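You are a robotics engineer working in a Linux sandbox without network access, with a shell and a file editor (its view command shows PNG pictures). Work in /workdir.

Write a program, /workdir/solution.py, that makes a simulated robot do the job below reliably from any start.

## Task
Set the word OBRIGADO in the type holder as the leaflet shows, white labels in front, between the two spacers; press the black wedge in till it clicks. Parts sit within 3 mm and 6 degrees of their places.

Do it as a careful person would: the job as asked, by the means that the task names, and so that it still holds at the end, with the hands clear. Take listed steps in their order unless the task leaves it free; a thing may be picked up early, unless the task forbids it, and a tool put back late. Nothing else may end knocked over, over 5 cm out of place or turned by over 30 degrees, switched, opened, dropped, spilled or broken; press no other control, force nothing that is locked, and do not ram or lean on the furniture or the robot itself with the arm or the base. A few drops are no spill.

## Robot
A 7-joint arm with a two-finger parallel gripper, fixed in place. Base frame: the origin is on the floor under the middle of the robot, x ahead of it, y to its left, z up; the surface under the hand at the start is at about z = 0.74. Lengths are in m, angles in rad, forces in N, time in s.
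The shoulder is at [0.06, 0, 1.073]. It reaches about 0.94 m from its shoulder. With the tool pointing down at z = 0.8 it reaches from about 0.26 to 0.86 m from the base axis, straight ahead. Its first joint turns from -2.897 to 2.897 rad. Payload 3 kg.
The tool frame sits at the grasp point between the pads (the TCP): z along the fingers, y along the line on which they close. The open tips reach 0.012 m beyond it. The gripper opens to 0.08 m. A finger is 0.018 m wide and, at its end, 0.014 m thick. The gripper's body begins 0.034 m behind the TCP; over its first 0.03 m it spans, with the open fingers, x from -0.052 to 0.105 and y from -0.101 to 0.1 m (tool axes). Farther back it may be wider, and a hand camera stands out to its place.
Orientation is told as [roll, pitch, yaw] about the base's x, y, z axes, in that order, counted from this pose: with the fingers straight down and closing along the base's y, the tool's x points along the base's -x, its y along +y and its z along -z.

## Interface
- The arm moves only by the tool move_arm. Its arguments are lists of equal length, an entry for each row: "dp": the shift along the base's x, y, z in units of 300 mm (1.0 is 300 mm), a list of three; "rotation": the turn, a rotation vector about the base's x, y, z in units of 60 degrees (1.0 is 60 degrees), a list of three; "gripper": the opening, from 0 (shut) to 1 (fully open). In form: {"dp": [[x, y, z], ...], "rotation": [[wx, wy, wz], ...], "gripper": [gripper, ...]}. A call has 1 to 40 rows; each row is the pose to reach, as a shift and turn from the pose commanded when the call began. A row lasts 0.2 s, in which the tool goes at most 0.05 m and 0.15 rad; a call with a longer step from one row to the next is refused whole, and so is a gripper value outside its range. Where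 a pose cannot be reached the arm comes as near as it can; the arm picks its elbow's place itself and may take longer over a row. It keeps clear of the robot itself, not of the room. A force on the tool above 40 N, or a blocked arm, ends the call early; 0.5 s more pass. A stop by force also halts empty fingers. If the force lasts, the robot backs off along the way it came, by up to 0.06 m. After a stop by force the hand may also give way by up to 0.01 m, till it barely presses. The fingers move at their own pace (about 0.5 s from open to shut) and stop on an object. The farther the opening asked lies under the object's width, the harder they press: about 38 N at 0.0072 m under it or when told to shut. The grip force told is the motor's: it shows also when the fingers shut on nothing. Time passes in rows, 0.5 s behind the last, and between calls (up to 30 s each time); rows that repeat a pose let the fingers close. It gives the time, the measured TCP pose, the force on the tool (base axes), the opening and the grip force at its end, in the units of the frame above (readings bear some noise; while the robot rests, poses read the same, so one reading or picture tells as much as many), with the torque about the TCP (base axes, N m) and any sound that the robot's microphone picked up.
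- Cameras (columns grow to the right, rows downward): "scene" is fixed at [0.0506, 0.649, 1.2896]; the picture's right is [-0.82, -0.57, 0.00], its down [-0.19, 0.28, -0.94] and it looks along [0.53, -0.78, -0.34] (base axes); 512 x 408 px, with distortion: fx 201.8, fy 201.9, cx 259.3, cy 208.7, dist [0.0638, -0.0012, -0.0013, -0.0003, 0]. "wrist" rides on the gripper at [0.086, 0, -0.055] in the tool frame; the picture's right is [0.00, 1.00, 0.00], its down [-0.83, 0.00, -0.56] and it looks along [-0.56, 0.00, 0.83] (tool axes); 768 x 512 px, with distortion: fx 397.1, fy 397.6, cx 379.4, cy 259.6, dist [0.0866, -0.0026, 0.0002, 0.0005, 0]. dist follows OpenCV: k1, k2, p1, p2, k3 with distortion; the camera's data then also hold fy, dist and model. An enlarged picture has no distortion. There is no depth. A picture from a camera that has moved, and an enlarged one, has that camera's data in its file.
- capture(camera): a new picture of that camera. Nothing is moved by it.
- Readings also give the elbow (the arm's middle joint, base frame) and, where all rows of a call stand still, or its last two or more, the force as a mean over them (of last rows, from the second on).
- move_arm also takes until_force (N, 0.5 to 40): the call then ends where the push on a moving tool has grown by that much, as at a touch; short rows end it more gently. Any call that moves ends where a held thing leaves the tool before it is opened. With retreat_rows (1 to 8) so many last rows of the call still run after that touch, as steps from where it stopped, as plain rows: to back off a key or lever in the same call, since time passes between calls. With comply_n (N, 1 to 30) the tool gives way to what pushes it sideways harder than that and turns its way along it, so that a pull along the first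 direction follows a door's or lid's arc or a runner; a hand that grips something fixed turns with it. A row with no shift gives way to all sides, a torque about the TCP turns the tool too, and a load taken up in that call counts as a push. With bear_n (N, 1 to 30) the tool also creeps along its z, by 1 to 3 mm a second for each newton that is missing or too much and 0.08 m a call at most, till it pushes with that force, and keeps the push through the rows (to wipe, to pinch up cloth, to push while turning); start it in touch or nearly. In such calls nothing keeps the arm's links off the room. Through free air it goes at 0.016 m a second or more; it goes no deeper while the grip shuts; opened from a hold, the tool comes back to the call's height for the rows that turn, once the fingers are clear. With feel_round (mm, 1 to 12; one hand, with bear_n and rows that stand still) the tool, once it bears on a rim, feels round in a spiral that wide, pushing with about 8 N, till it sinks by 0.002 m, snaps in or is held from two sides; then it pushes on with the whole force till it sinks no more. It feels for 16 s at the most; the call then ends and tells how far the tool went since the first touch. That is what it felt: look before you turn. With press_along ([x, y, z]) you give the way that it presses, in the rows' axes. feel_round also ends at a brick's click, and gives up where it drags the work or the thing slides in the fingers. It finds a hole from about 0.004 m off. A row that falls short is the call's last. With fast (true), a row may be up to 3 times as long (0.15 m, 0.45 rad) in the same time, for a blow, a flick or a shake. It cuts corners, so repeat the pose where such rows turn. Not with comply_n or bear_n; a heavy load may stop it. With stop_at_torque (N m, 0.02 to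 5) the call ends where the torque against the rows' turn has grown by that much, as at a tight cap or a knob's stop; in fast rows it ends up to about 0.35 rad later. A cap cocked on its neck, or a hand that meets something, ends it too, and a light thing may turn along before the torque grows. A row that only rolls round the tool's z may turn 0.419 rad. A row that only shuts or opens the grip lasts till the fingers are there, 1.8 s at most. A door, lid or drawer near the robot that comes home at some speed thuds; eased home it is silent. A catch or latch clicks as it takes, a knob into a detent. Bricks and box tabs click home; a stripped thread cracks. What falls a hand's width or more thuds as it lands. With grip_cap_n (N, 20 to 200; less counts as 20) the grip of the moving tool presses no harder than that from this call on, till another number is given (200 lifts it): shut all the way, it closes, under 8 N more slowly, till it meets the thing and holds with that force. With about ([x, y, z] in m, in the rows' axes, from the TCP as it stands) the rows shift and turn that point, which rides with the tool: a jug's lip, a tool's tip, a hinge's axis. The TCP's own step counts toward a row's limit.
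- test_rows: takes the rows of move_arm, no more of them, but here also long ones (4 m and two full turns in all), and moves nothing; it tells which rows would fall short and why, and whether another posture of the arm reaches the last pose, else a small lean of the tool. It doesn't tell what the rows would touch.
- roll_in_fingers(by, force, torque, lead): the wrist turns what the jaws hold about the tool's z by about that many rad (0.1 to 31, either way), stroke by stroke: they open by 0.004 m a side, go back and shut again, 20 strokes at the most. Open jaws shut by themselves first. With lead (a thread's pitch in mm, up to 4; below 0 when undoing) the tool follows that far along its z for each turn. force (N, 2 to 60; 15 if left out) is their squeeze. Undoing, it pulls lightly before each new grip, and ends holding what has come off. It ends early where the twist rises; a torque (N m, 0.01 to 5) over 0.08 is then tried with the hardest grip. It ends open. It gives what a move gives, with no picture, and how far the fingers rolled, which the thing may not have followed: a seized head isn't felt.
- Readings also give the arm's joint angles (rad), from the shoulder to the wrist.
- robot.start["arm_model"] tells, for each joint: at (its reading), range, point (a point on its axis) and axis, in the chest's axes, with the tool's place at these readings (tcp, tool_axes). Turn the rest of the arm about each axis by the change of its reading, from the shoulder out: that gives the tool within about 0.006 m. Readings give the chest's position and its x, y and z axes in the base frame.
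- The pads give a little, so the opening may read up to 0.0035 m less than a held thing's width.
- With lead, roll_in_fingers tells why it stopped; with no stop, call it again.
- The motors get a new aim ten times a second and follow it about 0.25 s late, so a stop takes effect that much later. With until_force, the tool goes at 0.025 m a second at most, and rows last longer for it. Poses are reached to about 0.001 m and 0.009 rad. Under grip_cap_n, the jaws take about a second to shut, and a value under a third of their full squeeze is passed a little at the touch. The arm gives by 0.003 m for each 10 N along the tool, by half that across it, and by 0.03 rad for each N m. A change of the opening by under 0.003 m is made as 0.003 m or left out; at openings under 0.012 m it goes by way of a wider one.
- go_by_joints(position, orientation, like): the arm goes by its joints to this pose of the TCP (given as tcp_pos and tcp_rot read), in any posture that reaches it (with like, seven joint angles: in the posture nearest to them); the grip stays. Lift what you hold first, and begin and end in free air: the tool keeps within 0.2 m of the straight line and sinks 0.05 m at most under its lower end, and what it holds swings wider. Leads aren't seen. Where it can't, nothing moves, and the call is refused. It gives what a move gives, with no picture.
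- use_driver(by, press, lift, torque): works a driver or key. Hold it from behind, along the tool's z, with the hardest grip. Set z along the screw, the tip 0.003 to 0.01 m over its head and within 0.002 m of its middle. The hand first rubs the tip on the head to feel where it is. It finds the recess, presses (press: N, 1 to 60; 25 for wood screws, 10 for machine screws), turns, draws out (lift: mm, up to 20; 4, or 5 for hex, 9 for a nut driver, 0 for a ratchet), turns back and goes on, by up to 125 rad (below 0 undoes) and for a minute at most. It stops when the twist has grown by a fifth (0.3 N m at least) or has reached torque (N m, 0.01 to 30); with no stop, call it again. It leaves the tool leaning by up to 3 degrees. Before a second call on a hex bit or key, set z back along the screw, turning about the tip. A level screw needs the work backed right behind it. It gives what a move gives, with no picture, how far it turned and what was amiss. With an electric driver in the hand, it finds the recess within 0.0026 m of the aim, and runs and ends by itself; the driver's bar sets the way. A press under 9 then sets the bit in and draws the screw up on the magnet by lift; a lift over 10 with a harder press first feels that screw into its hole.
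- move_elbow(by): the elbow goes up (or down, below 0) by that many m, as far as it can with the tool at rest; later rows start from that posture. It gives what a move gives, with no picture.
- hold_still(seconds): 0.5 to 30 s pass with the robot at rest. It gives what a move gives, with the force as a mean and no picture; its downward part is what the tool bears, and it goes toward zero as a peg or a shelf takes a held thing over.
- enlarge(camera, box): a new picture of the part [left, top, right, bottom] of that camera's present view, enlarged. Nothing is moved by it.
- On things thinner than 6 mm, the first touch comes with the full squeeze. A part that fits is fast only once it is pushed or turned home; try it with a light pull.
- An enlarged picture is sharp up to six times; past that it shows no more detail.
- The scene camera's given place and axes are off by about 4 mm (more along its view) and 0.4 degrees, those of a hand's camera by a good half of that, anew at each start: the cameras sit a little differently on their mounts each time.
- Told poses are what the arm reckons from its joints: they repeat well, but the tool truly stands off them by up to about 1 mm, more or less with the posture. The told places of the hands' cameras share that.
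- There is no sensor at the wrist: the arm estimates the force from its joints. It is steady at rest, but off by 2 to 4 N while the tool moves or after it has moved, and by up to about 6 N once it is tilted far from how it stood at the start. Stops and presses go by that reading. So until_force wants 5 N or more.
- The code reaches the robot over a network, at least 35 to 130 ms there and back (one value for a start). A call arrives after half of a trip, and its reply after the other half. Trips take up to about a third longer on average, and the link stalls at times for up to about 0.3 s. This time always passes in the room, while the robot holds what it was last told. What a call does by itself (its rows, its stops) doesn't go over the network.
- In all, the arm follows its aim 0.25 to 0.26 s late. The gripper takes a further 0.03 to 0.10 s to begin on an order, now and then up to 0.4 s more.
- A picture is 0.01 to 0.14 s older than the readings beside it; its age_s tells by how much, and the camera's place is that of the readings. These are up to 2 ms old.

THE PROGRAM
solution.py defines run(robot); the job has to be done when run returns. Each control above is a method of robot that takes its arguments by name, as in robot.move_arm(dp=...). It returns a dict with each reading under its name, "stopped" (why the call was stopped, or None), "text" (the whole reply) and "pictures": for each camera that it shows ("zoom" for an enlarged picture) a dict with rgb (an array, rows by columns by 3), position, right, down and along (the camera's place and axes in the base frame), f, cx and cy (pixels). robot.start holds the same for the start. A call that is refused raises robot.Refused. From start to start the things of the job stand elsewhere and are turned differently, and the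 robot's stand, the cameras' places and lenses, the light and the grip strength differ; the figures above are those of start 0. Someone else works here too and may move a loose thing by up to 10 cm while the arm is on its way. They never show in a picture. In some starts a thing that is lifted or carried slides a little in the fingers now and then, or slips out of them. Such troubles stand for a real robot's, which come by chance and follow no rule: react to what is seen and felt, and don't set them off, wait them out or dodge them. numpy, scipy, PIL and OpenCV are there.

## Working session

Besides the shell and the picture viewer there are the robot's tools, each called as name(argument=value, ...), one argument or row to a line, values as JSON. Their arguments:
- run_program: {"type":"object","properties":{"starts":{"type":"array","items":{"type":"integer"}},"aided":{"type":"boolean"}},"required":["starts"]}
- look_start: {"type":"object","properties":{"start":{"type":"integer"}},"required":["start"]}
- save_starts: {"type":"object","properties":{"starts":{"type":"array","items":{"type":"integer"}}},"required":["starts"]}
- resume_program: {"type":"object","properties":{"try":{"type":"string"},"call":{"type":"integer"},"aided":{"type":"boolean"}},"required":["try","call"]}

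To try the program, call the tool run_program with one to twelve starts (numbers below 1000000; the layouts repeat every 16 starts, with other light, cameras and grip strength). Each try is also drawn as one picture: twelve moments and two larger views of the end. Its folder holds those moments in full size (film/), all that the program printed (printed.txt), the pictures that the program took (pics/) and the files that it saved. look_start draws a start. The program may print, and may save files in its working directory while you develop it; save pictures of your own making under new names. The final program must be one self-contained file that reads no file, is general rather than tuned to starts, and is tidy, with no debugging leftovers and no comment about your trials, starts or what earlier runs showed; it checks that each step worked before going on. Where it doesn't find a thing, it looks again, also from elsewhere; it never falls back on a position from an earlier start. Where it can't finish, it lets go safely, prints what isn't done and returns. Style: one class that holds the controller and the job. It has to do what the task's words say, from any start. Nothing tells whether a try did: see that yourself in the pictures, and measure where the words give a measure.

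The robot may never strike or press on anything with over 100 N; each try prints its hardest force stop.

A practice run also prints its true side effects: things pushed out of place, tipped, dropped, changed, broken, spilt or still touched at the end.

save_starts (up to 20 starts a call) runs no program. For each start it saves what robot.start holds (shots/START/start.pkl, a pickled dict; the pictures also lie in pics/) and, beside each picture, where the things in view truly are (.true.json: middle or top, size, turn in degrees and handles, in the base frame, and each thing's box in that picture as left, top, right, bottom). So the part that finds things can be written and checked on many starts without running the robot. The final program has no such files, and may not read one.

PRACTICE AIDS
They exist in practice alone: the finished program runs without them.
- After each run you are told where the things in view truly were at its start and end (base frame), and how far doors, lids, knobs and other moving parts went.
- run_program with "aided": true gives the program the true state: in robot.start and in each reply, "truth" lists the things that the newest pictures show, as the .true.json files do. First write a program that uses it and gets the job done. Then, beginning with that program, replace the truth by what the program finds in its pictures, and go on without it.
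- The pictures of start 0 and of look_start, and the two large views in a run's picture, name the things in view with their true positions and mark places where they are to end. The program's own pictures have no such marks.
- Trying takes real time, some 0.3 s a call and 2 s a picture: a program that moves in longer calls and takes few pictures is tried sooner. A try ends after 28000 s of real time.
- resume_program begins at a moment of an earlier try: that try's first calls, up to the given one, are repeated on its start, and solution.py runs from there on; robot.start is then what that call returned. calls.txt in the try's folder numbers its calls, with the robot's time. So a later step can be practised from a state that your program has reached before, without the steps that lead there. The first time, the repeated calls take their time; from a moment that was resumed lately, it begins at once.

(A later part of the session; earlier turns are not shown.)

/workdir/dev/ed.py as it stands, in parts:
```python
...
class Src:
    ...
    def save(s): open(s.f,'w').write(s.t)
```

run_program(
  starts=[2000,3105,4210,5315,6420,7525,8630,9735],
)

```text
start 2000: the program ran to its end; ended at 983 s after 536 calls; force stops 1, the hardest at 40 N; side effects: none; picture: runs/041_start2000/film.png
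truly, at the start (base frame, m): type spacer middle [0.536, 0.317, 0.749], turned -74.0 degrees; letter o type middle [0.763, -0.021, 0.76], turned -76.0 degrees; letter b type middle [0.745, 0.342, 0.76], turned -92.0 degrees; letter r type middle [0.709, -0.035, 0.76], turned -76.0 degrees; letter i type middle [0.687, 0.296, 0.76], turned -92.0 degrees; letter g type middle [0.689, 0.345, 0.76], turned -92.0 degrees; letter a type middle [0.747, 0.391, 0.76], turned -92.0 degrees; letter d type middle [0.743, 0.293, 0.76], turned -92.0 degrees; letter o type middle [0.774, -0.069, 0.76], turned -76.0 degrees; type spacer middle [0.625, 0.341, 0.749], turned 91.0 degrees; type wedge middle [0.729, 0.15, 0.748], turned 51.0 degrees; letter u type middle [0.72, -0.082, 0.76], turned -76.0 degrees; letter p type middle [0.697, 0.013, 0.76], turned -76.0 degrees; dark type rack middle [0.736, -0.028, 0.745], turned -76.0 degrees; letter l type middle [0.751, 0.026, 0.76], turned -76.0 degrees
truly, at the end (base frame, m): type spacer middle [0.593, 0.23, 0.774], turned -90.0 degrees; letter o type middle [0.593, 0.104, 0.776], turned 90.0 degrees; letter b type middle [0.593, 0.198, 0.776], turned -90.0 degrees; letter r type middle [0.593, 0.183, 0.776], turned -90.0 degrees; letter i type middle [0.593, 0.17, 0.776], turned -90.0 degrees; letter g type middle [0.593, 0.156, 0.776], turned -90.0 degrees; letter a type middle [0.593, 0.138, 0.776], turned -90.0 degrees; letter d type middle [0.593, 0.121, 0.776], turned -90.0 degrees; letter o type middle [0.593, 0.214, 0.776], turned 90.0 degrees; type spacer middle [0.593, 0.088, 0.774], turned 90.0 degrees; type wedge middle [0.593, 0.071, 0.78], turned 90.0 degrees; letter p type middle [0.697, 0.013, 0.76], turned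 -76.0 degrees; letter l type middle [0.752, 0.026, 0.76], turned -76.0 degrees; light type rack middle [0.719, 0.343, 0.745], turned -92.0 degrees; letter e type middle [0.692, 0.393, 0.76], turned -92.0 degrees; dark type rack middle [0.737, -0.028, 0.745], turned -76.0 degrees
Part 2: it slipped out of the fingers.
Part 8: it slipped out of the fingers.
Part 11: it slipped out of the fingers.
Part 11: it slipped out of the fingers.
The word is set and the wedge is in.

start 3105: the program ran to its end; ended at 561 s after 348 calls; force stops 1, the hardest at 40 N; side effects: none; picture: runs/041_start3105/film.png
truly, at the start (base frame, m): type spacer middle [0.48, 0.227, 0.749], turned -60.0 degrees; letter o type middle [0.742, -0.067, 0.76], turned -82.0 degrees; letter b type middle [0.74, 0.211, 0.76], turned -79.0 degrees; letter r type middle [0.686, -0.075, 0.76], turned -82.0 degrees; letter i type middle [0.694, 0.153, 0.76], turned -79.0 degrees; letter g type middle [0.685, 0.201, 0.76], turned -79.0 degrees; letter a type middle [0.731, 0.259, 0.76], turned -79.0 degrees; letter d type middle [0.749, 0.163, 0.76], turned -79.0 degrees; letter o type middle [0.749, -0.115, 0.76], turned -82.0 degrees; type spacer middle [0.546, 0.238, 0.749], turned -103.0 degrees; type wedge middle [0.516, 0.067, 0.748], turned 160.0 degrees; letter u type middle [0.693, -0.123, 0.76], turned -82.0 degrees
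truly, at the end (base frame, m): type spacer middle [0.593, 0.038, 0.774], turned -89.0 degrees; letter o type middle [0.593, 0.054, 0.776], turned -90.0 degrees; letter b type middle [0.593, 0.148, 0.776], turned -90.0 degrees; letter r type middle [0.593, 0.133, 0.776], turned -90.0 degrees; letter i type middle [0.593, 0.12, 0.776], turned -90.0 degrees; letter g type middle [0.593, 0.106, 0.776], turned -90.0 degrees; letter a type middle [0.593, 0.088, 0.776], turned -90.0 degrees; letter d type middle [0.593, 0.071, 0.776], turned -90.0 degrees; letter o type middle [0.593, 0.164, 0.776], turned -90.0 degrees; type spacer middle [0.593, 0.18, 0.774], turned -90.0 degrees; type wedge middle [0.593, 0.021, 0.78], turned -91.0 degrees; letter p type middle [0.679, -0.026, 0.76], turned -82.0 degrees; letter e type middle [0.676, 0.249, 0.76], turned -79.0 degrees; light type rack middle [0.713, 0.206, 0.745], turned -79.0 degrees; letter l type middle [0.735, -0.018, 0.76], turned -82.0 degrees; dark type rack middle [0.714, -0.071, 0.745], turned -82.0 degrees
The word is set and the wedge is in.

start 4210: the program ran to its end; ended at 610 s after 373 calls; force stops 0; side effects: none; picture: runs/041_start4210/film.png
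truly, at the start (base frame, m): type spacer middle [0.551, 0.156, 0.749], turned -75.0 degrees; letter o type middle [0.815, -0.052, 0.76], turned -79.0 degrees; letter b type middle [0.789, 0.284, 0.76], turned -73.0 degrees; letter r type middle [0.76, -0.063, 0.76], turned -79.0 degrees; letter i type middle [0.75, 0.22, 0.76], turned -73.0 degrees; letter g type middle [0.736, 0.267, 0.76], turned -73.0 degrees; letter a type middle [0.775, 0.331, 0.76], turned -73.0 degrees; letter d type middle [0.804, 0.237, 0.76], turned -73.0 degrees; letter o type middle [0.825, -0.1, 0.76], turned -79.0 degrees; type spacer middle [0.533, 0.243, 0.749], turned 68.0 degrees; type wedge middle [0.582, 0.101, 0.748], turned 59.0 degrees; clear lock plate middle [0.643, 0.515, 0.748], turned -90.0 degrees; letter e type middle [0.721, 0.314, 0.76], turned -73.0 degrees
truly, at the end (base frame, m): type spacer middle [0.643, 0.18, 0.774], turned -90.0 degrees; letter o type middle [0.643, 0.053, 0.776], turned -90.0 degrees; letter b type middle [0.643, 0.148, 0.776], turned -90.0 degrees; letter r type middle [0.643, 0.133, 0.776], turned -90.0 degrees; letter i type middle [0.643, 0.12, 0.776], turned -90.0 degrees; letter g type middle [0.643, 0.106, 0.776], turned -90.0 degrees; letter a type middle [0.643, 0.088, 0.776], turned -90.0 degrees; letter d type middle [0.643, 0.07, 0.776], turned -90.0 degrees; letter o type middle [0.643, 0.164, 0.776], turned -90.0 degrees; type spacer middle [0.643, 0.037, 0.774], turned 90.0 degrees; type wedge middle [0.643, 0.021, 0.78], turned -90.0 degrees; letter p type middle [0.751, -0.014, 0.76], turned -79.0 degrees; letter l type middle [0.806, -0.004, 0.76], turned -79.0 degrees; letter u type middle [0.77, -0.111, 0.76],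 turned -79.0 degrees; dark type rack middle [0.788, -0.057, 0.745], turned -79.0 degrees; light type rack middle [0.763, 0.276, 0.745], turned -73.0 degrees
The word is set and the wedge is in.

start 5315: the program ran to its end; ended at 674 s after 386 calls; force stops 1, the hardest at 40 N; side effects: none; picture: runs/041_start5315/film.png
truly, at the start (base frame, m): type spacer middle [0.433, 0.189, 0.749], turned -73.0 degrees; letter o type middle [0.756, -0.118, 0.76], turned -67.0 degrees; letter b type middle [0.725, 0.18, 0.76], turned -91.0 degrees; letter r type middle [0.705, -0.14, 0.76], turned -67.0 degrees; letter i type middle [0.668, 0.132, 0.76], turned -91.0 degrees; letter g type middle [0.669, 0.181, 0.76], turned -91.0 degrees; letter a type middle [0.726, 0.229, 0.76], turned -91.0 degrees; letter d type middle [0.724, 0.131, 0.76], turned -91.0 degrees; letter o type middle [0.776, -0.163, 0.76], turned -67.0 degrees; type spacer middle [0.549, 0.183, 0.749], turned 168.0 degrees; type wedge middle [0.678, -0.006, 0.748], turned 82.0 degrees; letter p type middle [0.686, -0.095, 0.76], turned -67.0 degrees; letter l type middle [0.737, -0.073, 0.76], turned -67.0 degrees; letter u type middle [0.724, -0.185, 0.76], turned -67.0 degrees; dark type rack middle [0.731, -0.129, 0.745], turned -67.0 degrees
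truly, at the end (base frame, m): type spacer middle [0.593, -0.013, 0.774], turned -90.0 degrees; letter o type middle [0.593, 0.114, 0.776], turned -90.0 degrees; letter b type middle [0.593, 0.098, 0.776], turned -90.0 degrees; letter r type middle [0.593, 0.083, 0.776], turned -90.0 degrees; letter i type middle [0.593, 0.07, 0.776], turned -90.0 degrees; letter g type middle [0.593, 0.056, 0.776], turned -90.0 degrees; letter a type middle [0.593, 0.038, 0.776], turned -90.0 degrees; letter d type middle [0.593, 0.021, 0.776], turned -90.0 degrees; letter o type middle [0.593, 0.004, 0.776], turned -90.0 degrees; type spacer middle [0.593, 0.13, 0.774], turned 90.0 degrees; type wedge middle [0.593, -0.029, 0.78], turned -90.0 degrees; letter p type middle [0.686, -0.095, 0.76], turned -67.0 degrees; light type rack middle [0.696, 0.181, 0.745], turned -91.0 degrees; letter e type middle [0.67, 0.23, 0.76], turned -91.0 degrees; letter l type middle [0.737, -0.073, 0.76], turned -67.0 degrees; dark type rack middle [0.731, -0.129, 0.745], turned -67.0 degrees
The word is set and the wedge is in.

start 6420: the program ran to its end; ended at 847 s after 474 calls; force stops 1, the hardest at 40 N; side effects: none; picture: runs/041_start6420/film.png
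truly, at the start (base frame, m): type spacer middle [0.561, 0.208, 0.749], turned -124.0 degrees; letter o type middle [0.766, -0.189, 0.76], turned -79.0 degrees; letter b type middle [0.804, 0.186, 0.76], turned -82.0 degrees; letter r type middle [0.711, -0.2, 0.76], turned -79.0 degrees; letter i type middle [0.756, 0.13, 0.76], turned -82.0 degrees; letter g type middle [0.749, 0.179, 0.76], turned -82.0 degrees; letter a type middle [0.798, 0.235, 0.76], turned -82.0 degrees; letter d type middle [0.811, 0.138, 0.76], turned -82.0 degrees; letter o type middle [0.776, -0.237, 0.76], turned -79.0 degrees; type spacer middle [0.562, 0.129, 0.749], turned -109.0 degrees; type wedge middle [0.541, -0.069, 0.748], turned -109.0 degrees
truly, at the end (base frame, m): type spacer middle [0.643, 0.08, 0.774], turned -90.0 degrees; letter o type middle [0.643, 0.064, 0.776], turned -90.0 degrees; letter b type middle [0.643, 0.048, 0.776], turned -90.0 degrees; letter r type middle [0.643, 0.033, 0.776], turned -90.0 degrees; letter i type middle [0.643, 0.02, 0.776], turned -90.0 degrees; letter g type middle [0.643, 0.006, 0.776], turned -90.0 degrees; letter a type middle [0.643, -0.012, 0.776], turned -90.0 degrees; letter d type middle [0.643, -0.029, 0.776], turned -90.0 degrees; letter o type middle [0.643, -0.046, 0.776], turned -90.0 degrees; type spacer middle [0.643, -0.062, 0.774], turned -90.0 degrees; type wedge middle [0.643, -0.079, 0.78], turned -90.0 degrees; letter p type middle [0.702, -0.152, 0.76], turned -79.0 degrees; letter l type middle [0.756, -0.141, 0.76], turned -79.0 degrees; light type rack middle [0.777, 0.183, 0.745], turned -82.0 degrees; letter e type middle [0.742, 0.227, 0.76], turned -82.0 degrees; dark type rack middle [0.739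, -0.194, 0.745], turned -79.0 degrees
Part 3: it slipped out of the fingers.
The word is set and the wedge is in.

start 7525: the program ran to its end; ended at 599 s after 365 calls; force stops 0; side effects: none; picture: runs/041_start7525/film.png
truly, at the start (base frame, m): type spacer middle [0.473, 0.235, 0.749], turned -89.0 degrees; letter o type middle [0.752, -0.117, 0.76], turned -70.0 degrees; letter b type middle [0.747, 0.184, 0.76], turned -82.0 degrees; letter r type middle [0.699, -0.136, 0.76], turned -70.0 degrees; letter i type middle [0.699, 0.128, 0.76], turned -82.0 degrees; letter g type middle [0.692, 0.176, 0.76], turned -82.0 degrees; letter a type middle [0.74, 0.233, 0.76], turned -82.0 degrees; letter d type middle [0.754, 0.136, 0.76], turned -82.0 degrees; letter o type middle [0.769, -0.163, 0.76], turned -70.0 degrees; type spacer middle [0.498, 0.118, 0.749], turned 98.0 degrees; type wedge middle [0.611, -0.171, 0.748], turned 140.0 degrees; clear lock plate middle [0.593, 0.465, 0.748], turned -90.0 degrees; spacer sleeve middle [0.709, 0.425, 0.76], turned -90.0 degrees; letter e type middle [0.685, 0.225, 0.76], turned -82.0 degrees; spacer sleeve middle [0.709, 0.485, 0.76], turned -90.0 degrees; spindle knob middle [0.769, 0.423, 0.782], turned -90.0 degrees
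truly, at the end (base frame, m): type spacer middle [0.593, -0.012, 0.774], turned -90.0 degrees; letter o type middle [0.593, 0.004, 0.776], turned -90.0 degrees; letter b type middle [0.593, 0.098, 0.776], turned -90.0 degrees; letter r type middle [0.593, 0.083, 0.776], turned -90.0 degrees; letter i type middle [0.593, 0.07, 0.776], turned -90.0 degrees; letter g type middle [0.593, 0.056, 0.776], turned -90.0 degrees; letter a type middle [0.593, 0.038, 0.776], turned -90.0 degrees; letter d type middle [0.593, 0.021, 0.776], turned -90.0 degrees; letter o type middle [0.593, 0.114, 0.776], turned -90.0 degrees; type spacer middle [0.593, 0.13, 0.774], turned 90.0 degrees; type wedge middle [0.593, -0.029, 0.78], turned -90.0 degrees; letter p type middle [0.682, -0.09, 0.76], turned -70.0 degrees; letter e type middle [0.685, 0.225, 0.76], turned -82.0 degrees; light type rack middle [0.719, 0.18, 0.745], turned -82.0 degrees; letter l type middle [0.735, -0.071, 0.76], turned -70.0 degrees; dark type rack middle [0.726, -0.126, 0.745], turned -70.0 degrees
The word is set and the wedge is in.

start 8630: the program ran to its end; ended at 737 s after 418 calls; force stops 0; side effects: none; picture: runs/041_start8630/film.png
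truly, at the start (base frame, m): type spacer middle [0.435, 0.177, 0.749], turned -62.0 degrees; letter o type middle [0.711, -0.027, 0.76], turned -111.0 degrees; letter b type middle [0.761, 0.228, 0.76], turned -77.0 degrees; letter r type middle [0.658, -0.006, 0.76], turned -111.0 degrees; letter i type middle [0.717, 0.167, 0.76], turned -77.0 degrees; letter g type middle [0.706, 0.215, 0.76], turned -77.0 degrees; letter a type middle [0.749, 0.276, 0.76], turned -77.0 degrees; letter d type middle [0.772, 0.18, 0.76], turned -77.0 degrees; letter o type middle [0.693, -0.072, 0.76], turned -111.0 degrees; type spacer middle [0.524, 0.218, 0.749], turned -108.0 degrees; type wedge middle [0.487, 0.143, 0.748], turned -163.0 degrees; letter u type middle [0.641, -0.052, 0.76], turned -111.0 degrees; letter p type middle [0.676, 0.039, 0.76], turned -111.0 degrees; dark type rack middle [0.685, -0.016, 0.745], turned -111.0 degrees; letter l type middle [0.729, 0.019, 0.76], turned -111.0 degrees; letter e type middle [0.695, 0.263, 0.76], turned -77.0 degrees
truly, at the end (base frame, m): type spacer middle [0.593, 0.038, 0.774], turned -90.0 degrees; letter o type middle [0.593, 0.164, 0.776], turned -90.0 degrees; letter b type middle [0.593, 0.148, 0.776], turned -90.0 degrees; letter r type middle [0.593, 0.133, 0.776], turned -90.0 degrees; letter i type middle [0.593, 0.12, 0.776], turned -90.0 degrees; letter g type middle [0.593, 0.106, 0.776], turned -90.0 degrees; letter a type middle [0.593, 0.088, 0.776], turned -90.0 degrees; letter d type middle [0.593, 0.071, 0.776], turned -90.0 degrees; letter o type middle [0.593, 0.054, 0.776], turned -90.0 degrees; type spacer middle [0.593, 0.18, 0.774], turned -90.0 degrees; type wedge middle [0.593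, 0.021, 0.78], turned -90.0 degrees; letter p type middle [0.676, 0.039, 0.76], turned -111.0 degrees; letter u type middle [0.641, -0.052, 0.76], turned -111.0 degrees; letter l type middle [0.729, 0.019, 0.76], turned -111.0 degrees; dark type rack middle [0.685, -0.016, 0.745], turned -111.0 degrees; letter e type middle [0.695, 0.263, 0.76], turned -77.0 degrees
Part 5: it slipped out of the fingers.
Part 11: it slipped out of the fingers.
The word is set and the wedge is in.

start 9735: the program ran to its end; ended at 703 s after 425 calls; force stops 0; side effects: none; picture: runs/041_start9735/film.png
truly, at the start (base frame, m): type spacer middle [0.518, 0.263, 0.749], turned -107.0 degrees; letter o type middle [0.822, 0.014, 0.76], turned -84.0 degrees; letter b type middle [0.801, 0.288, 0.76], turned -79.0 degrees; letter r type middle [0.766, 0.008, 0.76], turned -84.0 degrees; letter i type middle [0.755, 0.23, 0.76], turned -79.0 degrees; letter g type middle [0.746, 0.278, 0.76], turned -79.0 degrees; letter a type middle [0.792, 0.337, 0.76], turned -79.0 degrees; letter d type middle [0.81, 0.24, 0.76], turned -79.0 degrees; letter o type middle [0.827, -0.035, 0.76], turned -84.0 degrees; type spacer middle [0.574, 0.279, 0.749], turned 45.0 degrees; type wedge middle [0.56, 0.059, 0.748], turned 58.0 degrees; letter e type middle [0.737, 0.326, 0.76], turned -79.0 degrees; light type rack middle [0.774, 0.283, 0.745], turned -79.0 degrees; letter p type middle [0.761, 0.057, 0.76], turned -84.0 degrees; clear lock plate middle [0.643, 0.515, 0.748], turned -90.0 degrees
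truly, at the end (base frame, m): type spacer middle [0.643, 0.038, 0.774], turned -90.0 degrees; letter o type middle [0.643, 0.164, 0.776], turned -90.0 degrees; letter b type middle [0.643, 0.148, 0.776], turned -90.0 degrees; letter r type middle [0.643, 0.133, 0.776], turned -90.0 degrees; letter i type middle [0.643, 0.12, 0.776], turned -90.0 degrees; letter g type middle [0.643, 0.106, 0.776], turned -90.0 degrees; letter a type middle [0.643, 0.088, 0.776], turned -90.0 degrees; letter d type middle [0.643, 0.071, 0.776], turned -90.0 degrees; letter o type middle [0.643, 0.054, 0.776], turned -90.0 degrees; type spacer middle [0.643, 0.18, 0.774], turned 90.0 degrees; type wedge middle [0.643, 0.021, 0.78], turned -91.0 degrees; letter p type middle [0.761, 0.057, 0.76], turned -84.0 degrees; letter l type middle [0.817, 0.063, 0.76], turned -84.0 degrees; letter u type middle [0.771, -0.04, 0.76], turned -84.0 degrees; dark type rack middle [0.794, 0.011, 0.745], turned -84.0 degrees; letter e type middle [0.737, 0.326, 0.76], turned -79.0 degrees
The word is set and the wedge is in.
```

```bash
cd /workdir && cmp solution.py dev/core_ok7.py && echo same && wc -l solution.py && ls runs | tail -12
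```

```text
same
1271 solution.py
037_start113
038_start113
039_start113
040_start110
041_start2000
041_start3105
041_start4210
041_start5315
041_start6420
041_start7525
041_start8630
041_start9735
```

run_program(
  starts=[10840,11945,13050,14155,15260,16365,17470,18575],
)

```text
start 10840: the program ran to its end; ended at 722 s after 413 calls; force stops 0; side effects: none; picture: runs/042_start10840/film.png
truly, at the start (base frame, m): type spacer middle [0.677, 0.122, 0.749], turned -126.0 degrees; letter o type middle [0.733, -0.118, 0.76], turned -55.0 degrees; letter b type middle [0.759, 0.24, 0.76], turned -87.0 degrees; letter r type middle [0.687, -0.15, 0.76], turned -55.0 degrees; letter i type middle [0.705, 0.189, 0.76], turned -87.0 degrees; letter g type middle [0.703, 0.238, 0.76], turned -87.0 degrees; letter a type middle [0.757, 0.289, 0.76], turned -87.0 degrees; letter d type middle [0.761, 0.191, 0.76], turned -87.0 degrees; letter o type middle [0.761, -0.158, 0.76], turned -55.0 degrees; type spacer middle [0.532, 0.262, 0.749], turned -58.0 degrees; type wedge middle [0.564, 0.186, 0.748], turned 48.0 degrees
truly, at the end (base frame, m): type spacer middle [0.593, 0.13, 0.774], turned -90.0 degrees; letter o type middle [0.593, 0.004, 0.776], turned -90.0 degrees; letter b type middle [0.593, 0.098, 0.776], turned -90.0 degrees; letter r type middle [0.593, 0.083, 0.776], turned -90.0 degrees; letter i type middle [0.593, 0.07, 0.776], turned -90.0 degrees; letter g type middle [0.593, 0.056, 0.776], turned -90.0 degrees; letter a type middle [0.593, 0.038, 0.776], turned -90.0 degrees; letter d type middle [0.593, 0.021, 0.776], turned -90.0 degrees; letter o type middle [0.593, 0.114, 0.776], turned -90.0 degrees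; type spacer middle [0.593, -0.012, 0.774], turned -90.0 degrees; type wedge middle [0.593, -0.029, 0.78], turned -90.0 degrees; letter p type middle [0.659, -0.11, 0.76], turned -55.0 degrees; letter l type middle [0.704, -0.078, 0.76], turned -55.0 degrees; dark type rack middle [0.71, -0.134, 0.745], turned -55.0 degrees; light type rack middle [0.731, 0.239, 0.745], turned -87.0 degrees; letter e type middle [0.701, 0.287, 0.76], turned -87.0 degrees
The word is set and the wedge is in.

start 11945: the program ran to its end; ended at 615 s after 368 calls; force stops 0; side effects: none; picture: runs/042_start11945/film.png
truly, at the start (base frame, m): type spacer middle [0.542, 0.204, 0.749], turned -84.0 degrees; letter o type middle [0.742, -0.095, 0.76], turned -77.0 degrees; letter b type middle [0.78, 0.261, 0.76], turned -76.0 degrees; letter r type middle [0.688, -0.108, 0.76], turned -77.0 degrees; letter i type middle [0.737, 0.199, 0.76], turned -76.0 degrees; letter g type middle [0.725, 0.247, 0.76], turned -76.0 degrees; letter a type middle [0.768, 0.308, 0.76], turned -76.0 degrees; letter d type middle [0.792, 0.213, 0.76], turned -76.0 degrees; letter o type middle [0.753, -0.143, 0.76], turned -77.0 degrees; type spacer middle [0.571, 0.306, 0.749], turned 143.0 degrees; type wedge middle [0.502, 0.161, 0.748], turned 134.0 degrees; letter u type middle [0.699, -0.156, 0.76], turned -77.0 degrees; letter p type middle [0.676, -0.06, 0.76], turned -77.0 degrees; dark type rack middle [0.715, -0.102, 0.745], turned -77.0 degrees
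truly, at the end (base frame, m): type spacer middle [0.643, 0.037, 0.774], turned -90.0 degrees; letter o type middle [0.643, 0.164, 0.776], turned -90.0 degrees; letter b type middle [0.643, 0.148, 0.776], turned -90.0 degrees; letter r type middle [0.643, 0.133, 0.776], turned -90.0 degrees; letter i type middle [0.643, 0.12, 0.776], turned -90.0 degrees; letter g type middle [0.643, 0.106, 0.776], turned -90.0 degrees; letter a type middle [0.643, 0.088, 0.776], turned -90.0 degrees; letter d type middle [0.643, 0.071, 0.776], turned -90.0 degrees; letter o type middle [0.643, 0.054, 0.776], turned -90.0 degrees; type spacer middle [0.643, 0.18, 0.774], turned 90.0 degrees; type wedge middle [0.643, 0.021, 0.78], turned -90.0 degrees; letter p type middle [0.677, -0.06, 0.76], turned -76.0 degrees; letter l type middle [0.731, -0.047, 0.76], turned -76.0 degrees; letter e type middle [0.714, 0.295, 0.76], turned -76.0 degrees; light type rack middle [0.754, 0.254, 0.745], turned -76.0 degrees; dark type rack middle [0.716, -0.101, 0.745], turned -77.0 degrees
The word is set and the wedge is in.

start 13050: the program ran to its end; ended at 679 s after 400 calls; force stops 0; side effects: none; picture: runs/042_start13050/film.png
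truly, at the start (base frame, m): type spacer middle [0.439, 0.224, 0.749], turned -89.0 degrees; letter o type middle [0.786, -0.055, 0.76], turned -92.0 degrees; letter b type middle [0.769, 0.276, 0.76], turned -105.0 degrees; letter r type middle [0.73, -0.054, 0.76], turned -92.0 degrees; letter i type middle [0.702, 0.244, 0.76], turned -105.0 degrees; letter g type middle [0.715, 0.291, 0.76], turned -105.0 degrees; letter a type middle [0.781, 0.324, 0.76], turned -105.0 degrees; letter d type middle [0.756, 0.229, 0.76], turned -105.0 degrees; letter o type middle [0.784, -0.104, 0.76], turned -92.0 degrees; type spacer middle [0.612, 0.338, 0.749], turned -109.0 degrees; type wedge middle [0.635, -0.058, 0.748], turned -148.0 degrees
truly, at the end (base frame, m): type spacer middle [0.593, 0.038, 0.774], turned -90.0 degrees; letter o type middle [0.593, 0.054, 0.776], turned -90.0 degrees; letter b type middle [0.593, 0.148, 0.776], turned -90.0 degrees; letter r type middle [0.593, 0.133, 0.776], turned -90.0 degrees; letter i type middle [0.593, 0.12, 0.776], turned -90.0 degrees; letter g type middle [0.593, 0.106, 0.776], turned -90.0 degrees; letter a type middle [0.593, 0.088, 0.776], turned -90.0 degrees; letter d type middle [0.593, 0.071, 0.776], turned -90.0 degrees; letter o type middle [0.593, 0.164, 0.776], turned -90.0 degrees; type spacer middle [0.593, 0.18, 0.774], turned -90.0 degrees; type wedge middle [0.593, 0.021, 0.78], turned -90.0 degrees; letter p type middle [0.731, -0.005, 0.76], turned -92.0 degrees; letter l type middle [0.787, -0.006, 0.76], turned -92.0 degrees; light type rack middle [0.741, 0.284, 0.745], turned -105.0 degrees; dark type rack middle [0.756, -0.055, 0.745], turned -92.0 degrees; letter u type middle [0.728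, -0.103, 0.76], turned -92.0 degrees
The word is set and the wedge is in.

start 14155: the program ran to its end; ended at 686 s after 420 calls; force stops 0; side effects: none; picture: runs/042_start14155/film.png
truly, at the start (base frame, m): type spacer middle [0.528, 0.381, 0.749], turned -128.0 degrees; letter o type middle [0.672, -0.043, 0.76], turned -69.0 degrees; letter b type middle [0.735, 0.267, 0.76], turned -94.0 degrees; letter r type middle [0.62, -0.063, 0.76], turned -69.0 degrees; letter i type middle [0.675, 0.222, 0.76], turned -94.0 degrees; letter g type middle [0.679, 0.271, 0.76], turned -94.0 degrees; letter a type middle [0.738, 0.316, 0.76], turned -94.0 degrees; letter d type middle [0.731, 0.218, 0.76], turned -94.0 degrees; letter o type middle [0.69, -0.089, 0.76], turned -69.0 degrees; type spacer middle [0.564, 0.316, 0.749], turned 145.0 degrees; type wedge middle [0.741, 0.145, 0.748], turned 63.0 degrees; letter e type middle [0.683, 0.32, 0.76], turned -94.0 degrees; light type rack middle [0.707, 0.269, 0.745], turned -94.0 degrees
truly, at the end (base frame, m): type spacer middle [0.593, 0.23, 0.774], turned -90.0 degrees; letter o type middle [0.593, 0.214, 0.776], turned -90.0 degrees; letter b type middle [0.593, 0.198, 0.776], turned -90.0 degrees; letter r type middle [0.593, 0.183, 0.776], turned -90.0 degrees; letter i type middle [0.593, 0.17, 0.776], turned -90.0 degrees; letter g type middle [0.593, 0.156, 0.776], turned -90.0 degrees; letter a type middle [0.593, 0.138, 0.776], turned -90.0 degrees; letter d type middle [0.593, 0.121, 0.776], turned -90.0 degrees; letter o type middle [0.593, 0.104, 0.776], turned -90.0 degrees; type spacer middle [0.593, 0.088, 0.774], turned 90.0 degrees; type wedge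 middle [0.593, 0.071, 0.78], turned -90.0 degrees; letter l type middle [0.654, 0.002, 0.76], turned -69.0 degrees; letter p type middle [0.601, -0.018, 0.76], turned -69.0 degrees; light type rack middle [0.706, 0.269, 0.745], turned -94.0 degrees; letter e type middle [0.682, 0.32, 0.76], turned -94.0 degrees; dark type rack middle [0.644, -0.054, 0.745], turned -70.0 degrees
Part 1: it is no longer where it was seen.
Part 9: it slipped out of the fingers.
The word is set and the wedge is in.

start 15260: the program ran to its end; ended at 606 s after 370 calls; force stops 0; side effects: none; picture: runs/042_start15260/film.png
truly, at the start (base frame, m): type spacer middle [0.517, 0.302, 0.749], turned -86.0 degrees; letter o type middle [0.745, 0.098, 0.76], turned -77.0 degrees; letter b type middle [0.732, 0.378, 0.76], turned -85.0 degrees; letter r type middle [0.691, 0.085, 0.76], turned -77.0 degrees; letter i type middle [0.68, 0.324, 0.76], turned -85.0 degrees; letter g type middle [0.676, 0.373, 0.76], turned -85.0 degrees; letter a type middle [0.728, 0.427, 0.76], turned -85.0 degrees; letter d type middle [0.736, 0.329, 0.76], turned -85.0 degrees; letter o type middle [0.756, 0.05, 0.76], turned -77.0 degrees; type spacer middle [0.512, 0.364, 0.749], turned -66.0 degrees; type wedge middle [0.482, 0.17, 0.748], turned -33.0 degrees; letter e type middle [0.672, 0.422, 0.76], turned -85.0 degrees; letter p type middle [0.679, 0.133, 0.76], turned -77.0 degrees; light type rack middle [0.704, 0.376, 0.745], turned -85.0 degrees
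truly, at the end (base frame, m): type spacer middle [0.593, 0.28, 0.774], turned -90.0 degrees; letter o type middle [0.593, 0.154, 0.776], turned -90.0 degrees; letter b type middle [0.593, 0.248, 0.776], turned -90.0 degrees; letter r type middle [0.593, 0.233, 0.776], turned -90.0 degrees; letter i type middle [0.593, 0.22, 0.776], turned -90.0 degrees; letter g type middle [0.593, 0.206, 0.776], turned -90.0 degrees; letter a type middle [0.593, 0.188, 0.776], turned -90.0 degrees; letter d type middle [0.593, 0.171, 0.776], turned -90.0 degrees; letter o type middle [0.593, 0.264, 0.776], turned -90.0 degrees; type spacer middle [0.593, 0.138, 0.774], turned -90.0 degrees; type wedge middle [0.593, 0.121, 0.78], turned -90.0 degrees; letter p type middle [0.679, 0.133, 0.76], turned -77.0 degrees; letter l type middle [0.734, 0.146, 0.76], turned -77.0 degrees; dark type rack middle [0.718, 0.091, 0.745], turned -77.0 degrees; letter u type middle [0.702, 0.037, 0.76], turned -77.0 degrees; light type rack middle [0.704, 0.376, 0.745], turned -85.0 degrees
Part 1: it is no longer where it was seen.
The word is set and the wedge is in.

start 16365: the program ran to its end; ended at 654 s after 389 calls; force stops 1, the hardest at 40 N; side effects: none; picture: runs/042_start16365/film.png
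truly, at the start (base frame, m): type spacer middle [0.492, -0.601, 0.749], turned -170.0 degrees; letter o type middle [0.148, -0.693, 0.76], turned -162.0 degrees; letter b type middle [0.383, -0.687, 0.76], turned -179.0 degrees; letter r type middle [0.13, -0.64, 0.76], turned -162.0 degrees; letter i type middle [0.333, -0.632, 0.76], turned -179.0 degrees; letter g type middle [0.382, -0.631, 0.76], turned -179.0 degrees; letter a type middle [0.432, -0.686, 0.76], turned -179.0 degrees; letter d type middle [0.334, -0.688, 0.76], turned -179.0 degrees; letter o type middle [0.101, -0.708, 0.76], turned -162.0 degrees; type spacer middle [0.408, -0.509, 0.749], turned 164.0 degrees; type wedge middle [0.264, -0.446, 0.748], turned -154.0 degrees; letter u type middle [0.084, -0.655, 0.76], turned -162.0 degrees; letter p type middle [0.177, -0.625, 0.76], turned -162.0 degrees; dark type rack middle [0.139, -0.666, 0.745], turned -162.0 degrees; letter l type middle [0.194, -0.678, 0.76], turned -162.0 degrees
truly, at the end (base frame, m): type spacer middle [0.33, -0.543, 0.774], turned 180.0 degrees; letter o type middle [0.314, -0.543, 0.776], turned 180.0 degrees; letter b type middle [0.298, -0.543, 0.776], turned 180.0 degrees; letter r type middle [0.283, -0.543, 0.776], turned 180.0 degrees; letter i type middle [0.27, -0.543, 0.776], turned 180.0 degrees; letter g type middle [0.256, -0.543, 0.776], turned 180.0 degrees; letter a type middle [0.238, -0.543, 0.776], turned 180.0 degrees; letter d type middle [0.221, -0.543, 0.776], turned 180.0 degrees; letter o type middle [0.204, -0.543, 0.776], turned 180.0 degrees; type spacer middle [0.188, -0.543, 0.774], turned 180.0 degrees; type wedge middle [0.171, -0.543, 0.78], turned -180.0 degrees; letter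 p type middle [0.177, -0.625, 0.76], turned -162.0 degrees; letter l type middle [0.194, -0.678, 0.76], turned -162.0 degrees; letter e type middle [0.431, -0.63, 0.76], turned -179.0 degrees; light type rack middle [0.383, -0.659, 0.745], turned -179.0 degrees; dark type rack middle [0.14, -0.668, 0.745], turned -162.0 degrees
Part 6: it slipped out of the fingers.
The word is set and the wedge is in.

start 17470: the program ran to its end; ended at 684 s after 408 calls; force stops 0; side effects: none; picture: runs/042_start17470/film.png
truly, at the start (base frame, m): type spacer middle [0.553, 0.144, 0.749], turned -56.0 degrees; letter o type middle [0.819, -0.019, 0.76], turned -101.0 degrees; letter b type middle [0.828, 0.191, 0.76], turned -80.0 degrees; letter r type middle [0.764, -0.009, 0.76], turned -101.0 degrees; letter i type middle [0.781, 0.133, 0.76], turned -80.0 degrees; letter g type middle [0.773, 0.181, 0.76], turned -80.0 degrees; letter a type middle [0.819, 0.239, 0.76], turned -80.0 degrees; letter d type middle [0.837, 0.143, 0.76], turned -80.0 degrees; letter o type middle [0.81, -0.067, 0.76], turned -101.0 degrees; type spacer middle [0.703, 0.155, 0.749], turned -98.0 degrees; type wedge middle [0.731, -0.269, 0.748], turned 171.0 degrees; clear lock plate middle [0.643, 0.465, 0.748], turned -90.0 degrees
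truly, at the end (base frame, m): type spacer middle [0.643, 0.13, 0.774], turned -90.0 degrees; letter o type middle [0.643, 0.004, 0.776], turned -90.0 degrees; letter b type middle [0.643, 0.098, 0.776], turned -90.0 degrees; letter r type middle [0.643, 0.083, 0.776], turned -90.0 degrees; letter i type middle [0.643, 0.07, 0.776], turned -90.0 degrees; letter g type middle [0.643, 0.056, 0.776], turned -90.0 degrees; letter a type middle [0.643, 0.038, 0.776], turned -90.0 degrees; letter d type middle [0.643, 0.021, 0.776], turned -90.0 degrees; letter o type middle [0.643, 0.114, 0.776], turned -90.0 degrees; type spacer middle [0.643, -0.013, 0.774], turned -90.0 degrees; type wedge middle [0.643, -0.029, 0.78], turned -90.0 degrees; letter p type middle [0.773, 0.04, 0.76], turned -101.0 degrees; letter u type middle [0.755, -0.057, 0.76], turned -101.0 degrees; dark type rack middle [0.792, -0.014, 0.745], turned -101.0 degrees; letter l type middle [0.828, 0.029, 0.76], turned -101.0 degrees; letter e type middle [0.764, 0.229, 0.76], turned -80.0 degrees
The word is set and the wedge is in.

start 18575: the program ran to its end; ended at 906 s after 504 calls; force stops 0; side effects: none; picture: runs/042_start18575/film.png
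truly, at the start (base frame, m): type spacer middle [0.626, 0.211, 0.749], turned -95.0 degrees; letter o type middle [0.791, -0.12, 0.76], turned -90.0 degrees; letter b type middle [0.811, 0.13, 0.76], turned -106.0 degrees; letter r type middle [0.737, -0.11, 0.76], turned 3.0 degrees; letter i type middle [0.744, 0.098, 0.76], turned -106.0 degrees; letter g type middle [0.757, 0.145, 0.76], turned -106.0 degrees; letter a type middle [0.825, 0.177, 0.76], turned -106.0 degrees; letter d type middle [0.798, 0.083, 0.76], turned -106.0 degrees; letter o type middle [0.791, -0.169, 0.76], turned -90.0 degrees; type spacer middle [0.563, 0.17, 0.749], turned -127.0 degrees; type wedge middle [0.554, -0.022, 0.748], turned -173.0 degrees; clear lock plate middle [0.643, 0.415, 0.748], turned -90.0 degrees; spacer sleeve middle [0.759, 0.375, 0.76], turned -90.0 degrees; letter e type middle [0.771, 0.192, 0.76], turned -106.0 degrees
truly, at the end (base frame, m): type spacer middle [0.643, 0.08, 0.774], turned -90.0 degrees; letter o type middle [0.643, -0.047, 0.776], turned -90.0 degrees; letter b type middle [0.643, 0.048, 0.776], turned -90.0 degrees; letter r type middle [0.643, 0.033, 0.776], turned -90.0 degrees; letter i type middle [0.643, 0.02, 0.776], turned -90.0 degrees; letter g type middle [0.643, 0.006, 0.776], turned -90.0 degrees; letter a type middle [0.643, -0.012, 0.776], turned -90.0 degrees; letter d type middle [0.643, -0.03, 0.776], turned -90.0 degrees; letter o type middle [0.643, 0.064, 0.776], turned -90.0 degrees; type spacer middle [0.643, -0.063, 0.774], turned -90.0 degrees; type wedge middle [0.643, -0.079, 0.78], turned -89.0 degrees; letter p type middle [0.735, -0.071, 0.76], turned -90.0 degrees; letter l type middle [0.791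, -0.071, 0.76], turned -90.0 degrees; dark type rack middle [0.763, -0.12, 0.745], turned -90.0 degrees; letter u type middle [0.735, -0.169, 0.76], turned -90.0 degrees; light type rack middle [0.785, 0.137, 0.745], turned -106.0 degrees
Part 8: it slipped out of the fingers.
Part 8: it slipped out of the fingers.
The word is set and the wedge is in.
```

```bash
cd /workdir && cmp solution.py dev/core_ok7.py && echo same && ls runs | tail -9 && ls runs/041_start2000 runs/041_start2000/film && for d in runs/041_* runs/042_*; do echo "== $d"; cat $d/printed.txt; done
```

```text
same
041_start9735
042_start10840
042_start11945
042_start13050
042_start14155
042_start15260
042_start16365
042_start17470
042_start18575
runs/041_start2000:
calls.txt
film
film.png
pics
printed.txt
solution.py

runs/041_start2000/film:
00_0s.png
01_39s.png
02_70s.png
03_118s.png
04_169s.png
05_246s.png
06_311s.png
07_436s.png
08_602s.png
09_784s.png
10_873s.png
11_983s.png
== runs/041_start2000
Part 2: it slipped out of the fingers.
Part 8: it slipped out of the fingers.
Part 11: it slipped out of the fingers.
Part 11: it slipped out of the fingers.
The word is set and the wedge is in.
== runs/041_start3105
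The word is set and the wedge is in.
== runs/041_start4210
The word is set and the wedge is in.
== runs/041_start5315
The word is set and the wedge is in.
== runs/041_start6420
Part 3: it slipped out of the fingers.
The word is set and the wedge is in.
== runs/041_start7525
The word is set and the wedge is in.
== runs/041_start8630
Part 5: it slipped out of the fingers.
Part 11: it slipped out of the fingers.
The word is set and the wedge is in.
== runs/041_start9735
The word is set and the wedge is in.
== runs/042_start10840
The word is set and the wedge is in.
== runs/042_start11945
The word is set and the wedge is in.
== runs/042_start13050
The word is set and the wedge is in.
== runs/042_start14155
Part 1: it is no longer where it was seen.
Part 9: it slipped out of the fingers.
The word is set and the wedge is in.
== runs/042_start15260
Part 1: it is no longer where it was seen.
The word is set and the wedge is in.
== runs/042_start16365
Part 6: it slipped out of the fingers.
The word is set and the wedge is in.
== runs/042_start17470
The word is set and the wedge is in.
== runs/042_start18575
Part 8: it slipped out of the fingers.
Part 8: it slipped out of the fingers.
The word is set and the wedge is in.
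```

View /workdir/runs/041_start2000/film.png

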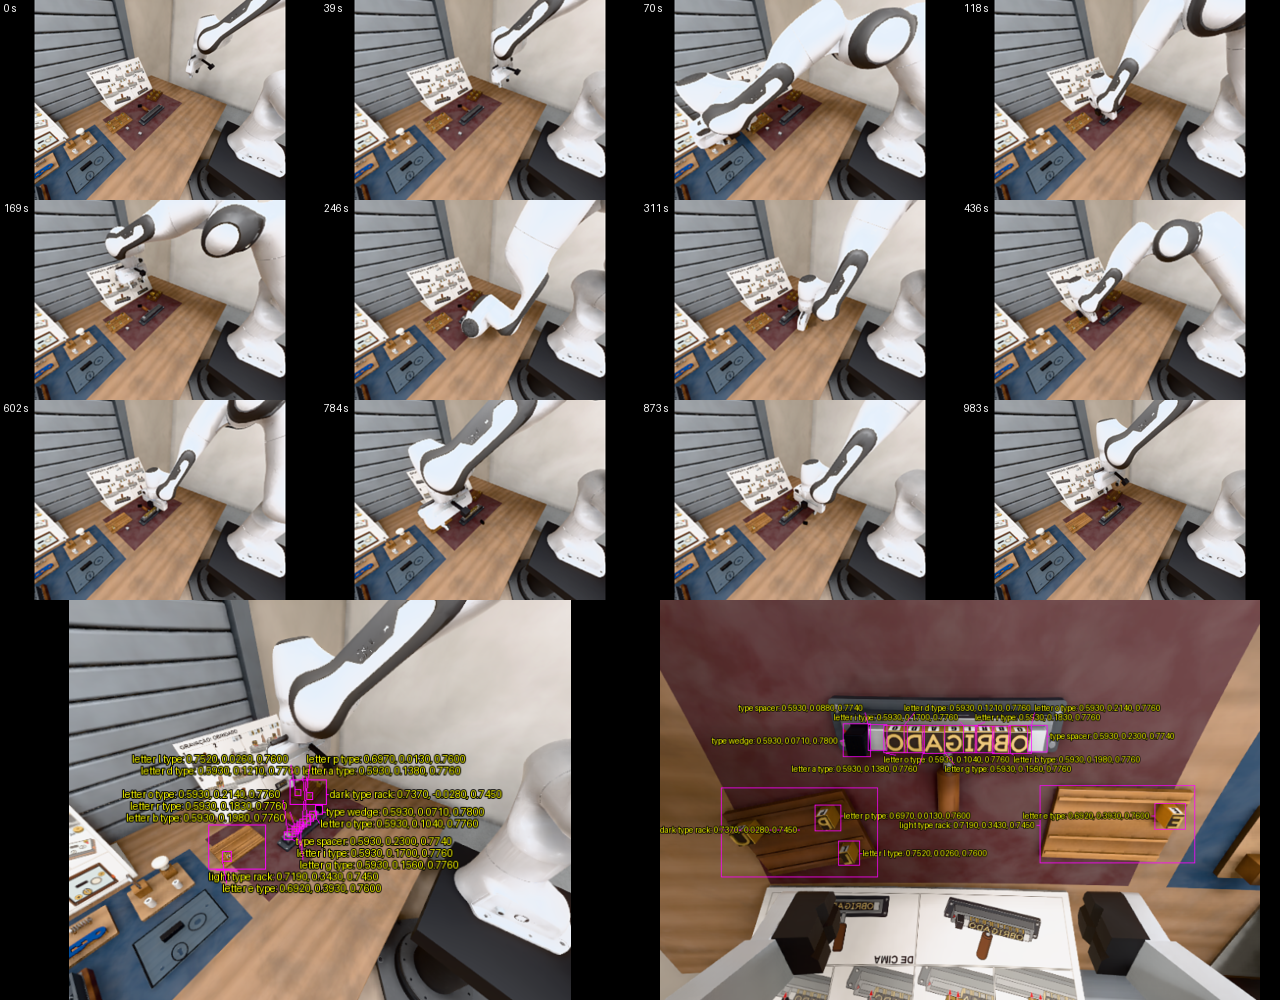

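View /workdir/runs/042_start18575/film.png

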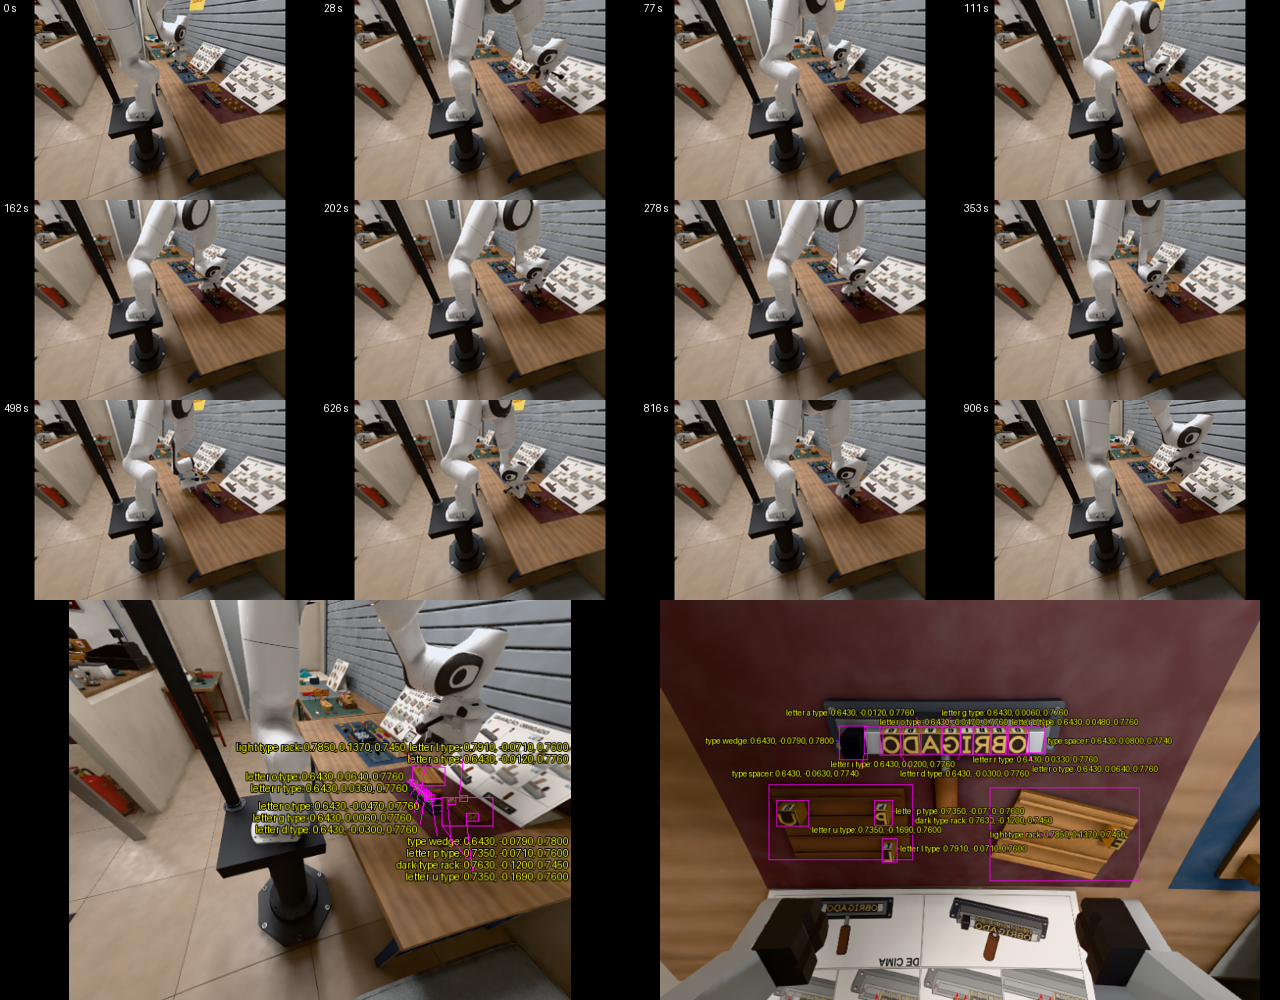

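```bash
cd /workdir && for d in runs/041_* runs/042_*; do echo "== $d: same code: $(cmp -s $d/solution.py solution.py && echo yes || echo NO); clicks: $(grep -ci click $d/calls.txt); last pic: $(ls $d/pics/*.png | tail -1)"; done; tail -14 runs/042_start18575/calls.txt | cut -c1-220; grep -n -i "click" solution.py
```

```text
== runs/041_start2000: same code: yes; clicks: 0; last pic: runs/041_start2000/pics/588_zoom.png
== runs/041_start3105: same code: yes; clicks: 0; last pic: runs/041_start3105/pics/389_zoom.png
== runs/041_start4210: same code: yes; clicks: 0; last pic: runs/041_start4210/pics/416_zoom.png
== runs/041_start5315: same code: yes; clicks: 0; last pic: runs/041_start5315/pics/431_zoom.png
== runs/041_start6420: same code: yes; clicks: 0; last pic: runs/041_start6420/pics/523_zoom.png
== runs/041_start7525: same code: yes; clicks: 0; last pic: runs/041_start7525/pics/407_zoom.png
== runs/041_start8630: same code: yes; clicks: 0; last pic: runs/041_start8630/pics/465_zoom.png
== runs/041_start9735: same code: yes; clicks: 0; last pic: runs/041_start9735/pics/471_zoom.png
== runs/042_start10840: same code: yes; clicks: 0; last pic: runs/042_start10840/pics/458_zoom.png
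== runs/042_start11945: same code: yes; clicks: 0; last pic: runs/042_start11945/pics/411_zoom.png
== runs/042_start13050: same code: yes; clicks: 0; last pic: runs/042_start13050/pics/445_zoom.png
== runs/042_start14155: same code: yes; clicks: 0; last pic: runs/042_start14155/pics/465_zoom.png
== runs/042_start15260: same code: yes; clicks: 0; last pic: runs/042_start15260/pics/412_zoom.png
== runs/042_start16365: same code: yes; clicks: 0; last pic: runs/042_start16365/pics/433_zoom.png
== runs/042_start17470: same code: yes; clicks: 0; last pic: runs/042_start17470/pics/452_zoom.png
== runs/042_start18575: same code: yes; clicks: 0; last pic: runs/042_start18575/pics/553_zoom.png
491 890.4 s move_arm
492 891.3 s move_arm
493 892.1 s move_arm
494 893.0 s move_arm
495 893.8 s move_arm
496 894.6 s move_arm
497 895.6 s move_arm
498 896.4 s move_arm
499 897.2 s move_arm
500 898.9 s move_arm
501 900.3 s move_arm
502 904.0 s move_arm
503 904.1 s enlarge
504 906.4 s move_arm
604:        self.clicked = False
624:        self.clicked |= any(word in str(self.reading.get("heard")) for word in ("snap", "click"))
1134:        self.held, self.clicked = grasp, False
1188:        """Pushes the wedge down, first in the grip and then with the closed fingertips, till it clicks."""
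1192:        if not self.clicked:
1197:        if not self.clicked:
1199:        if not self.clicked:
1201:            raise Mishap("the wedge did not click")
1205:        """Presses down in small steps till a click is heard or the force reaches the limit."""
1207:            done = self.clicked or self.reading["ft_force"][2] > limit
```

```bash
cd /workdir && python3 - <<'E'
import glob
from PIL import Image, ImageDraw
ds=sorted(glob.glob('runs/041_*')+glob.glob('runs/042_*'))
W,H=480,320
sheet=Image.new('RGB',(W*4,H*4))
for i,d in enumerate(ds):
    p=sorted(glob.glob(d+'/pics/*.png'))[-1]
    im=Image.open(p).convert('RGB').resize((W,H),Image.LANCZOS)
    ImageDraw.Draw(im).text((4,4),d.split('_')[-1],fill=(255,255,0))
    sheet.paste(im,((i%4)*W,(i//4)*H))
sheet.save('dev/final_sheet.png')
E
```

```text
(no output)
```

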